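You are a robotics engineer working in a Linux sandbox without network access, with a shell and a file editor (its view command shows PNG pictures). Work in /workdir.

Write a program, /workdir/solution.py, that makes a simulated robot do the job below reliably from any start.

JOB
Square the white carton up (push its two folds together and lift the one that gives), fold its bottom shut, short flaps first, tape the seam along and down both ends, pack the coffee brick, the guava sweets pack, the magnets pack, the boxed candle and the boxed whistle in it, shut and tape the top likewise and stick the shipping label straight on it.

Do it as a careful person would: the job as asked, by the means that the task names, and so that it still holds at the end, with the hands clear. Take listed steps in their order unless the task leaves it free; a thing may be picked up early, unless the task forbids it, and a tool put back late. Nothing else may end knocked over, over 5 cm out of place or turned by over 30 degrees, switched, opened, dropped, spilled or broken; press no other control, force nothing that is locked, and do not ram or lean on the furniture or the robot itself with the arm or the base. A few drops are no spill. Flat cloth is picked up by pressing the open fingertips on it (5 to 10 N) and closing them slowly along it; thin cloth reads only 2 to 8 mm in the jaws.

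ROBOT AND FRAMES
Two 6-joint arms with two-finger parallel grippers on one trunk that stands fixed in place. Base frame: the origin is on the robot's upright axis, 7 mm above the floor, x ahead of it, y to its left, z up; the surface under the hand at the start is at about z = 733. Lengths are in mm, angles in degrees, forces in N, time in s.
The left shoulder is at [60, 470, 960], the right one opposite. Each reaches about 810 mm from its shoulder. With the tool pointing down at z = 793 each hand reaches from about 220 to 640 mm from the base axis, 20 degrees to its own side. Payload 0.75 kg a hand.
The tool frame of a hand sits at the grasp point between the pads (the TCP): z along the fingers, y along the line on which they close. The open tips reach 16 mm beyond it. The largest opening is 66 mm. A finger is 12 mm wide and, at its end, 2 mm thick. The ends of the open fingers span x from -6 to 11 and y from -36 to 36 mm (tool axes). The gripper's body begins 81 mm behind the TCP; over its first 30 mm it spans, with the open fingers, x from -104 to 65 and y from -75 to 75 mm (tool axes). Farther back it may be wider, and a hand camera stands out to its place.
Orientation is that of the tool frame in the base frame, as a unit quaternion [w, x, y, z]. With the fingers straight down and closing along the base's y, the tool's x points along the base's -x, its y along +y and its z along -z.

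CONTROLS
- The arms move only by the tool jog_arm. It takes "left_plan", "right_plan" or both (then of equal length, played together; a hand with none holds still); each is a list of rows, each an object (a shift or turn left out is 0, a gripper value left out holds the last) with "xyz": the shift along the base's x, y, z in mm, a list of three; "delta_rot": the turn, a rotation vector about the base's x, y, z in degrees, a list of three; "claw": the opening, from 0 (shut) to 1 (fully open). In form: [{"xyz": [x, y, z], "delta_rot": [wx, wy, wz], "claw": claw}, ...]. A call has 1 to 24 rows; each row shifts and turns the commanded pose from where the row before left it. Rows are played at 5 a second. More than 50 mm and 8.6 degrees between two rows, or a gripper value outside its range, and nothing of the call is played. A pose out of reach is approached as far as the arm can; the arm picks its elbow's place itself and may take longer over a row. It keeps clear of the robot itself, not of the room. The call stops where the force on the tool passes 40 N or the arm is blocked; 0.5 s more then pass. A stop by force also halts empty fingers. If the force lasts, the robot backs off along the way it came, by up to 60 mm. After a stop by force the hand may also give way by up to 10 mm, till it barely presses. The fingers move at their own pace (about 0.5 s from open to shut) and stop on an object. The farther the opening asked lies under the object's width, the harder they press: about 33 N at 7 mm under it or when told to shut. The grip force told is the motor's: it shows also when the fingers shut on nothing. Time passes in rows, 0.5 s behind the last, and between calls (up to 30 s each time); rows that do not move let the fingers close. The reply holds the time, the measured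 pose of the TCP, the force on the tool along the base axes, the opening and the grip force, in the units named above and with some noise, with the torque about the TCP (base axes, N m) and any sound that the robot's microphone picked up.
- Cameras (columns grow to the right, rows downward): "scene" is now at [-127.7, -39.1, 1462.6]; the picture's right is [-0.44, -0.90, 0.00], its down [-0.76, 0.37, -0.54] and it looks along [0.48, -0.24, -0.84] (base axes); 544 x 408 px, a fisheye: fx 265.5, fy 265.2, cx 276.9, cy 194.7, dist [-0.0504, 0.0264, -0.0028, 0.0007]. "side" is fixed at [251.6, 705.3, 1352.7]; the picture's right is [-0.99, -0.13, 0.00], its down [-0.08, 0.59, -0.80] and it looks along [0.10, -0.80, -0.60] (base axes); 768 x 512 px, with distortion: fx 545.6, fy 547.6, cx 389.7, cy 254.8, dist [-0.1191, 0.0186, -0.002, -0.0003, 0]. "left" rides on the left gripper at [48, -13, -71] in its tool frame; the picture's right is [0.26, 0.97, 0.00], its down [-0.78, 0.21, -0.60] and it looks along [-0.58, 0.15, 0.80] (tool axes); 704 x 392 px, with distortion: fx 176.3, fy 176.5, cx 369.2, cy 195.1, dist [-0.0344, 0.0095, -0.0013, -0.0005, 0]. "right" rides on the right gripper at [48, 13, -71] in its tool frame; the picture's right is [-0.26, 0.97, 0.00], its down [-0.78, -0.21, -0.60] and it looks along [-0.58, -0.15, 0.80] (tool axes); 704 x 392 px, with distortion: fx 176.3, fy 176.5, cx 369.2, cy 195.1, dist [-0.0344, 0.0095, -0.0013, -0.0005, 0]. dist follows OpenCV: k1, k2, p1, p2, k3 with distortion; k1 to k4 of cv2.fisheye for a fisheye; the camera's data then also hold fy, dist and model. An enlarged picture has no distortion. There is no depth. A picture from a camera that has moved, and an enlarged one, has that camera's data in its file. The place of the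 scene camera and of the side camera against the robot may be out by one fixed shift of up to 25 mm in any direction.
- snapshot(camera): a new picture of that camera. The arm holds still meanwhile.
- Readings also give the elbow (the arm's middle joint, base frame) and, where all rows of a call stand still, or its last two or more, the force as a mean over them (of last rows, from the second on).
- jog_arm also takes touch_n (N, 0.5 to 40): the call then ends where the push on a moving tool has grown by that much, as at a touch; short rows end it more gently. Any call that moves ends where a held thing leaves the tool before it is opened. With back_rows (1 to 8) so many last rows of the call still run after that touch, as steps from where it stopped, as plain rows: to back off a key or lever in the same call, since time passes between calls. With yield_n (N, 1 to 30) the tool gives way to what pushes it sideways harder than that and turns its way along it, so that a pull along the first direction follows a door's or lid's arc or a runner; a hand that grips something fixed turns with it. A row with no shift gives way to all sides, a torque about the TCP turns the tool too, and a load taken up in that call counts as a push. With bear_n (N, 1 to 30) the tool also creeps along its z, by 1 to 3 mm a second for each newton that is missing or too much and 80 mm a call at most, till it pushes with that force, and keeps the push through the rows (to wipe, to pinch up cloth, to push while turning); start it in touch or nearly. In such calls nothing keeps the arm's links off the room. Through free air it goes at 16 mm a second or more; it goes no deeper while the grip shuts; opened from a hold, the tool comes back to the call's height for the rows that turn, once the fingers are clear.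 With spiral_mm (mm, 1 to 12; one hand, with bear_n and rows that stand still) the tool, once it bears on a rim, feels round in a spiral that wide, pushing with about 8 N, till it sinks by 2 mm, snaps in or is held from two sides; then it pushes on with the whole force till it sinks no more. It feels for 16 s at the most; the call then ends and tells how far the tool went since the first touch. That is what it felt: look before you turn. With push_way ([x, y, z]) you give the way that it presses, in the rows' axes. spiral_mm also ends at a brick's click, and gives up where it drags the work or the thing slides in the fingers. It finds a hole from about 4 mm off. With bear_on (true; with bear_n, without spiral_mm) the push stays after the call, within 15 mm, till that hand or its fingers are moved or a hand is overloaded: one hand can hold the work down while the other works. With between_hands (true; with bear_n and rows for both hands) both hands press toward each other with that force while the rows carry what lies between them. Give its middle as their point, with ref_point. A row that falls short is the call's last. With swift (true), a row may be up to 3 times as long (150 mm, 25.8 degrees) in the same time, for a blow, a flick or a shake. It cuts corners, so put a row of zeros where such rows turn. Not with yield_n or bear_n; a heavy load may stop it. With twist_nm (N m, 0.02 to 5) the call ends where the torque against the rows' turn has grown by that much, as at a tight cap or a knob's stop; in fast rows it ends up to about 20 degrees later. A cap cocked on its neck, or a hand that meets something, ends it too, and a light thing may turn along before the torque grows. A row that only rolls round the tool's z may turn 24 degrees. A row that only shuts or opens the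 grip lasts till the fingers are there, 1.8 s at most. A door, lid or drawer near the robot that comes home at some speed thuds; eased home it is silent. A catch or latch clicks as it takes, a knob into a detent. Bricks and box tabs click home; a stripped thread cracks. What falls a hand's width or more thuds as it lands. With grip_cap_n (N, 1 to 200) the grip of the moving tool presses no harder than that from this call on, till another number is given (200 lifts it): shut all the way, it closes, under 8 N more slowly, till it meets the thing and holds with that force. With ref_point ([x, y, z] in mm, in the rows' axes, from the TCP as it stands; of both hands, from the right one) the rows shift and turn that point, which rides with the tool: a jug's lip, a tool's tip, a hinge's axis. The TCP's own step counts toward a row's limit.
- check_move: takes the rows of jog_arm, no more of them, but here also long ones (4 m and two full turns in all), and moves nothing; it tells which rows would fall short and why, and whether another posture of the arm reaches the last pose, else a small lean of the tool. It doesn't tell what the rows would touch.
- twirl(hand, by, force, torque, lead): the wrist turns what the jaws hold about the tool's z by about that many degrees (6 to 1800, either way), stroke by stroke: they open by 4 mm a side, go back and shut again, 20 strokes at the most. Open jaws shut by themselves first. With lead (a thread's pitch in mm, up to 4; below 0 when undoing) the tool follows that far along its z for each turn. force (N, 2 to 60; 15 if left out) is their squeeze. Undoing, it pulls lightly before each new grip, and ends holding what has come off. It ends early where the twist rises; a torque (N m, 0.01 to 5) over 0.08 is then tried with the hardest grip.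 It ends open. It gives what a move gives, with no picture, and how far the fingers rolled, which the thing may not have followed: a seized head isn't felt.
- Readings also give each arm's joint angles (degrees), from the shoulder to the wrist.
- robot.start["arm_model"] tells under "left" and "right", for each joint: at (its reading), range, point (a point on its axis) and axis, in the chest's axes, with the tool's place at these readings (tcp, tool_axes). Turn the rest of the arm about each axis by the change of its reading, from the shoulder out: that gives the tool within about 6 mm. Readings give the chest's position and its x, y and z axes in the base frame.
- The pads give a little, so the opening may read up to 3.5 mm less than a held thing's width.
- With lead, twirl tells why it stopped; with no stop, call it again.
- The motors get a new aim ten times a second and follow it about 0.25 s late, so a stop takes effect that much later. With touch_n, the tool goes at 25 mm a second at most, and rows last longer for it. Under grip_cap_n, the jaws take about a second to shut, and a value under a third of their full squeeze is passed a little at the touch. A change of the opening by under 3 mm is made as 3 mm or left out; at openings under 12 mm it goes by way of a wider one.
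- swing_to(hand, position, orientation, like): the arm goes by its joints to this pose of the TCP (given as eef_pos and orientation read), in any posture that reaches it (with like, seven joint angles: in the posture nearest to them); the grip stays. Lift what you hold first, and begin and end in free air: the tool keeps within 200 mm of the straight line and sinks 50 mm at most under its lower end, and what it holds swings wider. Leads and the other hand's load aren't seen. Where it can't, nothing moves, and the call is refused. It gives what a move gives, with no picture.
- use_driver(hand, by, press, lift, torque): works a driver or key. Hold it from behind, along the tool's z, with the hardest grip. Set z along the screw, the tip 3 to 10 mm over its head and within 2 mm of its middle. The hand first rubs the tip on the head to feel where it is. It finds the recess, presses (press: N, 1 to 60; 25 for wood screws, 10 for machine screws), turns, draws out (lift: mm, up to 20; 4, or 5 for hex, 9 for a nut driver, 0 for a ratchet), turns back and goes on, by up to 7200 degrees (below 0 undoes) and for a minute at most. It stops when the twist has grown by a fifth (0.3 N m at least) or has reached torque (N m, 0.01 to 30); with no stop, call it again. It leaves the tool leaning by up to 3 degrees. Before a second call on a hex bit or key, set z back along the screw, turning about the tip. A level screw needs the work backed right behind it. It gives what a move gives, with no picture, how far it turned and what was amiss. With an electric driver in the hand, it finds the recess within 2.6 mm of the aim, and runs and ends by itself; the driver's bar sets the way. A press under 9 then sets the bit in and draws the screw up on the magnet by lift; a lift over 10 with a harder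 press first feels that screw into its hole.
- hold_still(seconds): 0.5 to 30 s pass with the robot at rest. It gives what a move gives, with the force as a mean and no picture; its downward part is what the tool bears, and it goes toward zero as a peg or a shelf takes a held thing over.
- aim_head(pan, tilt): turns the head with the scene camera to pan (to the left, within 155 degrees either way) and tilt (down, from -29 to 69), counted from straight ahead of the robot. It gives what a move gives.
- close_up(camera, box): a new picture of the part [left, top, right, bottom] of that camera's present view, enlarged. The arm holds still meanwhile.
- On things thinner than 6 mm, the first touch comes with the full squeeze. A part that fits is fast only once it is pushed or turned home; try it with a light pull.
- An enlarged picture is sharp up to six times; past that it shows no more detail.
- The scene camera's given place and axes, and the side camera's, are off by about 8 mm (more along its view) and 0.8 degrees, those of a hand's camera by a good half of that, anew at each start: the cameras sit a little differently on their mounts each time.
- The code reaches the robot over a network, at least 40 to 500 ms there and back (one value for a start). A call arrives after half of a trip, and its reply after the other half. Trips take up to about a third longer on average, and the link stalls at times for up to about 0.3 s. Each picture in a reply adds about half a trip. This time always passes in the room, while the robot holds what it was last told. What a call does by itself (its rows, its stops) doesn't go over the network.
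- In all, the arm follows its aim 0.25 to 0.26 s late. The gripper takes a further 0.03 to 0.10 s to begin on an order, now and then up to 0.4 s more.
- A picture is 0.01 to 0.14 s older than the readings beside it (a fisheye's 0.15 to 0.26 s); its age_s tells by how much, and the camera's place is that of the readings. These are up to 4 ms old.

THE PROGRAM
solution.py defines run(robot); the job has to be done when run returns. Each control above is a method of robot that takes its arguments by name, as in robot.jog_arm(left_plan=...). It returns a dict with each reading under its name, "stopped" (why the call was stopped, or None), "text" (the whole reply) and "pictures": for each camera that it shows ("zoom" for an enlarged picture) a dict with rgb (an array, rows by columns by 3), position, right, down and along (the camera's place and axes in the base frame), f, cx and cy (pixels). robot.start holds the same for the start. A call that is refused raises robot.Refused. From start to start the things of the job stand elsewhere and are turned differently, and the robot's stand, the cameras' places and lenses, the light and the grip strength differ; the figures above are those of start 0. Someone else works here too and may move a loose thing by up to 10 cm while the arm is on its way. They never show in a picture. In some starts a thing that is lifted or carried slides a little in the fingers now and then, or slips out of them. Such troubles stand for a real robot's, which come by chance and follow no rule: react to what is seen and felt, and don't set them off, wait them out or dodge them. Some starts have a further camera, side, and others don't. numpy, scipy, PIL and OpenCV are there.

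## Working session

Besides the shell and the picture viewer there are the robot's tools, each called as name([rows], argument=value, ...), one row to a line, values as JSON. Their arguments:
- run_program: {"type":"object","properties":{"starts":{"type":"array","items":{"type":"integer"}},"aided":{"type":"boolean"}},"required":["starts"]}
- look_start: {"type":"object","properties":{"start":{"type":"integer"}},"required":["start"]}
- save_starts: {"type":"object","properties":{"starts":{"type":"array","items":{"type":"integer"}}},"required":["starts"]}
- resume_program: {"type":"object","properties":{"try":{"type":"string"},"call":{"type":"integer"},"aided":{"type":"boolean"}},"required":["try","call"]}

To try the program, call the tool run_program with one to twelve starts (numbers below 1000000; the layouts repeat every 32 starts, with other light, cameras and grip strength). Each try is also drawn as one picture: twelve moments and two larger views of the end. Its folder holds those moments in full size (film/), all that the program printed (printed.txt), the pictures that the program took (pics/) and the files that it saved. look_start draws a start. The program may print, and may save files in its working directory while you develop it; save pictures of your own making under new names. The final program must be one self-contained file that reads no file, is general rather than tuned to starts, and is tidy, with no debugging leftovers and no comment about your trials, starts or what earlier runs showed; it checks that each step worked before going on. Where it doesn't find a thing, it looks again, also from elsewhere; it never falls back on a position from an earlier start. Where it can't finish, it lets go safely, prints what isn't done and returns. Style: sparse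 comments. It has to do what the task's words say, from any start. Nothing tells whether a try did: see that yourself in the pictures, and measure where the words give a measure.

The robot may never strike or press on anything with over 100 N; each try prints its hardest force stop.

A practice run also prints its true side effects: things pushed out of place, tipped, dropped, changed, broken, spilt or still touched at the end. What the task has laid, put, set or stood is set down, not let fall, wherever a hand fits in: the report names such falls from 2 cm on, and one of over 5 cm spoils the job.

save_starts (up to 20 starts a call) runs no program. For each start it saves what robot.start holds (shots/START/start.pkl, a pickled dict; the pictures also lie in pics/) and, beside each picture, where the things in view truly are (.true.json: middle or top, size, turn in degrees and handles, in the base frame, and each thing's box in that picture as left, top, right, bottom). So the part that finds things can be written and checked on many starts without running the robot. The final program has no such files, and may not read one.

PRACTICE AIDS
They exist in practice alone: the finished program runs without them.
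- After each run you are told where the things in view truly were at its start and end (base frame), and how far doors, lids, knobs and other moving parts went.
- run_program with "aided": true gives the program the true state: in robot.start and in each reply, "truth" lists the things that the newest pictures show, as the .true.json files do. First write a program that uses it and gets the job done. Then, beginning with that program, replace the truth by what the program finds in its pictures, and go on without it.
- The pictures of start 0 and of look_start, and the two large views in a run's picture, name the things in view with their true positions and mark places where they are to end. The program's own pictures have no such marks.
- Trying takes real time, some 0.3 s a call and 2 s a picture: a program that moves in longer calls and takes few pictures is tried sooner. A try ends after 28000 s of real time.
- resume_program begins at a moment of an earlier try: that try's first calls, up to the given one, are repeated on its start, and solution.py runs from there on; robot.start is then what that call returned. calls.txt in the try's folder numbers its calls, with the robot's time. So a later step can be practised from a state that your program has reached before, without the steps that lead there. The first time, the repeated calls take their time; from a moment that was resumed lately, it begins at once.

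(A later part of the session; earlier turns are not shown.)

```bash
cd /workdir && ls && wc -l src/*.py
```

```text
exp
old
pics
runs
shots
solution.py
src
start0
tools
view
   129 src/a_geometry.py
   283 src/b_arm.py
    82 src/c_camera.py
   156 src/d_calib.py
   214 src/e_room.py
   166 src/f_fit.py
   128 src/g_sight.py
    49 src/l_places.py
   211 src/m_job.py
   108 src/n_square.py
   171 src/o_carry.py
   109 src/p_flaps.py
   234 src/r_tape.py
   220 src/s_pack.py
    96 src/t_label.py
   140 src/u_main.py
  2496 total
```

```bash
cd /workdir && cat src/o_carry.py src/u_main.py src/l_places.py
```

```text
# ---------------------------------------------------------------- moving the carton

LYING, STANDING, UPRIGHT = HALF_WIDTH + BOARD / 2, HALF_HEIGHT + FLAP, HALF_HEIGHT + BOARD / 2


def carton_pose(x, y, z, head, roll=0):
    return pose([x, y, z], rz(head) @ rx(roll))


def place_of(C):
    return vec(*C[:2, 3], heading(C[:3, 0]))


def moved_to(C, place):
    return pose([*place[:2], C[2, 3]], rz(place[2] - heading(C[:3, 0])) @ C[:3, :3])


def distance_from(C, place):
    return norm(offset(C, moved_to(C, place)) * [1, 1, 0, 0, 0, 4])


def wall_grip(C, side, spot, turn, off=0):
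    """Both fingertips on an end wall. They hold only when the fingers are nearly square to it."""
    R = C[:3, :3] @ rx(turn) @ axes(-side * X, -side * Y)
    return fingertip(apply(C, [side * (HALF_LENGTH + BOARD + off), *spot]), R @ ry(-9 * R[2, 0]))


def carry_course(table, start, goal):
    height = table + 215
    corners = [start, [*start[:2], height, *start[3:]], [*goal[:2], height, *goal[3:]], goal + 15 * np.eye(5)[2], goal]
    course = [start]
    for a, b, pace in zip(corners, np.array(corners[1:]), (1, 1.4, 1, 0.25)):
        course += list(np.linspace(a, b, int(max(norm((b - a)[:3]) / 16, norm((b - a)[3:]) / 5) / pace) + 2)[1:])
    return [carton_pose(*state) for state in course]


def carry(job, goal, spot, opening, squeeze):
    """Lifts the carton by its end walls and sets it down at goal (x, y, z, heading, roll)."""
    body, C = job.body, job.carton

    def plan():
        return carry_course(job.table, vec(*C[:3, 3], heading(C[:3, 0]), 90 * round(C[2, 1])), vec(*goal))

    def both(poses, offs=None):
        body.play(*[stroke(a, [wall_grip(T, a.side, spot, turns[a], off) for T in poses for off in offs or [0]],
                           push=None if offs else [pushing(-squeeze * a.side * T[:3, 0]) for T in poses]) for a in body.arms], learn=False)

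    course, turns, entries = plan(), {}, []
    for arm in body.arms:
        def way(turn):
            return [wall_grip(C, arm.side, spot, turn, 30)] + [wall_grip(T, arm.side, spot, turn) for T in course[::-3][::-1]]
        (turns[arm],), q = easiest(arm, way, [range(0, 360, 15)], job.room("carton"), opening)
        entries.append((arm, q, opening))
    job.fly(*entries)
    C = job.see_carton()
    course = plan()
    both([C], (30, 30))
    body.settle(*body.arms, within=2.5)
    both([C], (24, 18, 12, 8, 4, 0))
    both([C] + course)
    job.carton = course[-1]
    both(course[-1:], (0, 5, 12, 20, 30))
    if lying(job.see_carton(anywhere=True, by=search_carton)) == lying(C):
        raise Failed("the carton did not turn with the hands")


def stand_up(job):
    x, y, head = job.places["work"]
    if lying(job.carton):
        carry(job, [x, y, job.table + STANDING, head, 0], (8, 0), OPENING, 8)


def turn_over(job):
    x, y, head = job.places["packing"]
    if not lying(job.carton) and not job.lower.any():
        bring(job, slide_carton, job.places["work"], 50)
        carry(job, [x, y, job.table + LYING, head, -90], (-40, 5), 50, 11)
    if lying(job.carton):
        bring(job, slide_carton, job.places["packing"], 70)
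        carry(job, [x + 10, y, job.table + (STANDING if job.lower.any() else UPRIGHT), head, -180], (-40, -26), 50, 11)
    if not job.lower.any():
        raise Failed("the carton does not stand on its bottom")


def rim_pinch(side, along, lean, turn, height=0):
    """The fingers on either face of an upright long flap, from above."""
    return fingertip([side * along, side * HALF_WIDTH, STANDING - 28 + height], ry(side * lean) @ rz(turn) @ DOWN)


def drag_open_carton(job, place):
    body, C = job.body, job.carton
    holds, entries = {}, []
    for arm in body.arms:
        def way(*hold):
            pinch = rim_pinch(arm.side, *hold)
            return from_above(C @ pinch, 50) + from_above(moved_to(C, place) @ pinch, 55)[::-1]
        hold, q = easiest(arm, way, [(80, 100), (15, 30, 45, 58), (0, 180)], job.room("carton"), 50)
        holds[arm] = partial(rim_pinch, arm.side, *hold)
        entries.append((arm, q, 50))
    job.fly(*entries)
    C = job.see_carton()
    course = [C] + between(C, moved_to(C, place), 8, 1.5)
    body.lines(*[(a, C @ holds[a]()) for a in body.arms], step=12)
    body.play(*[Stroke(a, [a.aim] * 4, 0) for a in body.arms], learn=False, grip_cap_n=200)
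    if min(a.width for a in body.arms) < 1:
        raise Failed("a hand missed the carton's flap")
    body.play(*[stroke(a, [T @ holds[a]() for T in course]) for a in body.arms], learn=False)
    job.carton = course[-1]
    body.play(*[Stroke(a, [a.aim] * 3, 50) for a in body.arms], learn=False)
    body.lines(*[(a, job.carton @ holds[a](55)) for a in body.arms], step=15)


def press_and_slide(body, ways, force):
    """Each arm's way leads down onto a thing, along the table and up again."""
    body.lines(*[(a, w[1]) for a, w in ways.items()], step=10, learn=False)
    body.play(*[Stroke(a, [a.aim] * 2, push=pushing(-force * Z)) for a in ways])
    goals = {a: nudged(a.pose, offset(w[1], w[2])) for a, w in ways.items()}
    for _ in range(4):
        short = {a: offset(a.pose, goals[a]) * [1, 1, 0, 0, 0, 1] for a in ways}
        rows = int(max(map(norm, short.values())) / 7 + 0.5)
        paths = {a: a.track([nudged(a.target, short[a] * k) for k in np.linspace(0, 1, rows + 1)]) for a in ways}
        if not rows or any(path is None for path in paths.values()):
            break
        body.play(*[Stroke(a, paths[a], push=pushing(-force * Z)) for a in ways])
    body.lines(*[(a, w[3]) for a, w in ways.items()])


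def slide_carton(job, place):
    """The hands press on the flat or the shut carton and take it along. It takes both to turn it."""
    body, C = job.body, job.carton
    flat, boxes = job.skew > 45, job.room("carton")[1:]
    top = job.table + 10 if flat else C[2, 3] + (LYING if lying(C) else UPRIGHT)
    force, half, turns, rise = (12, 170, range(0, 360, 45), 45) if flat else (10 + 6 * job.lower.any(), 100, (0, 180), 85)

    def way(along, turn, lean):
        press = fingertip([along, 0, 0], rz(turn) @ ry(lean) @ DOWN)
        start, end = [carton_pose(*at[:2], top, at[2]) @ press for at in (place_of(C), place)]
        return from_above(start, rise) + from_above(end, rise)[::-1]

    def ways_for(arm, spots):
        return [(score - abs(choice[0] - spots[0]) / 15, arm, choice, q)
                for score, choice, q in ranked(arm, way, (spots, turns, (-10, 10)), boxes, OPENING)]

    def worth(ways):
        spheres = [arm_spheres(arm, q, OPENING) for _, arm, _, q in ways]
        return min([way[0] for way in ways] + [gap_between(*pair)[0] - 15 for pair in itertools.combinations(spheres, 2)], default=-99)

    ways = max(itertools.product(*[ways_for(a, a.side * half * vec(0.8, 1)) for a in body.arms]), key=worth, default=[])
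    if abs(place[2] - place_of(C)[2]) < 2 or worth(ways) < -2:
        place = *place[:2], place_of(C)[2]
        ways = max(([way] for a in body.arms for way in ways_for(a, (0, -40, 40, -80, 80))), key=worth, default=[])
    if worth(ways) < -9:
        raise Failed("no hand reaches to slide the carton")
    log("plan slide", [(w[1].name, round(w[0]), w[2]) for w in ways])
    entries = {arm: q for _, arm, _, q in ways}
    job.fly(*[(a, entries.get(a, PARKED), OPENING) for a in body.arms])
    C = job.see_carton()
    body.lines(*[(arm, way(*choice)[0]) for _, arm, choice, _ in ways])
    body.settle(*entries, within=2.5)
    press_and_slide(body, {arm: way(*choice) for _, arm, choice, _ in ways}, force)
    job.carton = moved_to(C, place)


def bring(job, move, place, within):
    for _ in range(3):
        if distance_from(job.carton, place) <= within:
            return
        move(job, place)
        job.see_carton(anywhere=True)
    if distance_from(job.carton, place) > 2 * within:
        raise Failed("the carton does not come to its place")
# ---------------------------------------------------------------- the job


def survey(job):
    job.survey()
    choose_places(job)


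def open_carton(job):
    if lying(job.carton) and (abs(job.skew) > 12 or job.upper[0] < 20):
        bring(job, slide_carton, job.places["squaring"], 16)
        square_up(job)


def set_carton_up(job):
    open_carton(job)
    stand_up(job)


def shut_flaps(job):
    if job.upper[1::2].max() < 15:
        bring(job, drag_open_carton, job.places["work"], 14)
    if job.upper.min() < CREASED:
        return_gun(job)
        fold_flaps(job)
    if distance_from(job.carton, job.places["work"]) > 45:
        return_gun(job)
        bring(job, slide_carton, job.places["work"], 22)


def tape_seam(job):
    left, right = job.body.arms
    if not job.tape_laid:
        shut_flaps(job)
        if not job.gun_held:
            pick_gun(job)
        if right.load and right.width > DEEP_WIDTH:
            pass_gun(job)
        if left.load:
            take_gun_deep(job)
        lay_tape(job)
        job.tape_laid = True
    return_gun(job)
    face_ends(job)
    taped, job.tape_laid = seam_is_taped(job), False
    if not taped:
        raise Failed("the tape does not cover the seam and both ends")


def fill(job):
    """What only the right hand reaches is packed with the carton on that side."""
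    for place in "packing", "work", "packing":
        bring(job, drag_open_carton, job.places[place], 35)
        for _ in range(15):
            if not job.things:
                return
            if not pack_one(job):
                break
    raise Failed(f"no hand can take the {next(iter(job.things))} to the carton")


def stick_label(job):
    if job.label_grip is None:
        take_label(job)
    if not job.label_laid:
        lay_label(job)
    press_label(job)
    job.park()
    if abs(heading(job.see_stuck_label()[:3, 0])) > 12:
        raise Failed("the label is not straight")


def tidy_up(job):
    return_gun(job)
    for _ in range(3):
        job.park()
        if norm(offset(job.see_gun(anywhere=True), job.gun_home) * [1, 1, 1, 2, 2, 2]) < 35:
            return
        pick_gun(job)
        return_gun(job)
    raise Failed("the tape gun does not lie where it was")


STEPS = {"find the things": survey, "make room": make_room, "square the carton up": open_carton, "stand it up": set_carton_up,
         "fold its bottom shut": shut_flaps, "tape its bottom": tape_seam, "turn it over": turn_over, "pack it": fill,
         "fold its top shut": shut_flaps, "tape its top": tape_seam, "stick the label on": stick_label, "put the tape gun back": tidy_up}


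def let_go(job):
    """Frees the hands that hold nothing aloft, and backs them off."""
    body = job.body
    body.call("hold_still", seconds=1)
    for arm in body.arms:
        if arm.opening > 0 or arm.width < 6 and (arm.load or job.label_grip is None):
            arm.held, arm.load, arm.bends = Arm.held, None, Arm.bends
        if not len(arm.held) and joint_distance(arm.aim, PARKED) > 10:
            body.grip(arm, min(arm.width + 12, OPENING))
            any(succeeds(partial(body.line, arm, T, step=12)) for T in (backed(arm.target, 60), shifted(arm.target, 60 * Z)))


def recover(job):
    let_go(job)
    with suppress(Failed):
        job.see_carton(by=fit_flaps)
    if job.carried and len(job.carried[1].held):
        put(job, *job.carried, job.things[job.carried[0]][0], 70)
    job.carried = None
    job.park()
    job.look_round()


def attempt(job, step, tries=6):
    for k in range(tries):
        try:
            if k:
                recover(job)
            return step(job)
        except Failed as trouble:
            log("TROUBLE", trouble, where(trouble))
            if k == tries - 1:
                raise trouble


def give_up(job):
    for action in (recover, return_gun, let_go, Job.park):
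        succeeds(partial(action, job))


def run(robot):
    job, to_do = None, list(STEPS)
    try:
        body = Body(robot)
        job = Job(body, calibrate(body))
        while to_do:
            attempt(job, STEPS[to_do[0]])
            del to_do[0]
    except Failed as trouble:
        if job:
            give_up(job)
        print(f"Not done: {', '.join(to_do)} ({trouble}).")
# ---------------------------------------------------------------- where the work is done


def patch(job, place, length, depth, middle=(0, 0)):
    """A box on the table, around or beside the carton's place (x, y, heading)."""
    return carton_pose(*place[:2], job.table + 15, place[2]) @ pose([*middle, 0]), vec(length, depth, 400)


def distance_between(box, boxes):
    T, size = box
    grid = [np.linspace(-s / 2, s / 2, int(s / 12) + 2) for s in size[:2]]
    return gaps(apply(T, list(itertools.product(*grid, [0]))), 0, boxes).min()


def squaring_area(job, place):
    """What the flat carton sweeps on its way to a place, and the room for the fingers at its folds."""
    return ([patch(job, at, 420, 274) for at in np.linspace(place_of(job.carton), place, 4)[1:-1]]
            + [patch(job, place, 440, 294), patch(job, place, 540, 80, (-10, 0))])


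def choose_places(job):
    """The arms serve the carton only near these places; of them the ones with most room are taken."""
    fixtures = job.fixtures()

    def footing(place, length, depth):
        T, size = patch(job, place, length, depth)
        return min(job.inland(apply(T, box_corners(size))).min(), 0)

    def for_squaring(place):
        area = squaring_area(job, place)
        room = min(distance_between(box, area) for box in fixtures)
        moves = sum(distance_between(box, area) < 0 for box in job.things.values())
        return min(room, 8) + 2 * min(room, 0) + footing(place, 480, 40) - 3 * moves - distance_from(job.carton, place) / 25

    def for_work(place):
        area = [patch(job, place, 250, 180), patch(job, place, 110, 80, (-175, 0))]
        room = min(distance_between(box, area) for box in fixtures)
        return min(room, 30) + min(room, 12) + footing(place, 220, 150) - abs(place[0] - 365) / 8 - abs(place[1] + 140) / 5

    def for_packing(place):
        room = min(distance_between(box, [patch(job, place, 250, 180)]) for box in fixtures)
        return min(room, 60) + footing(place, 240, 200) - abs(place[0] - 335) / 5

    grid = itertools.product
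    job.places = {
        "squaring": max([(least + more, y, head) for (least, head), more, y in
                         grid([(378, 74), (366, 78), (384, 82), (404, 86)], (0, 15, 30, 50), range(-160, 21, 20))], key=for_squaring),
        "work": max([(x, y, 108 + (y + 140) / 7) for x, y in grid(range(315, 396, 10), range(-170, -104, 10))], key=for_work),
        "packing": max([(x, 15 + (x - 335) * 0.6, 97) for x in range(315, 396, 10)], key=for_packing)}
```

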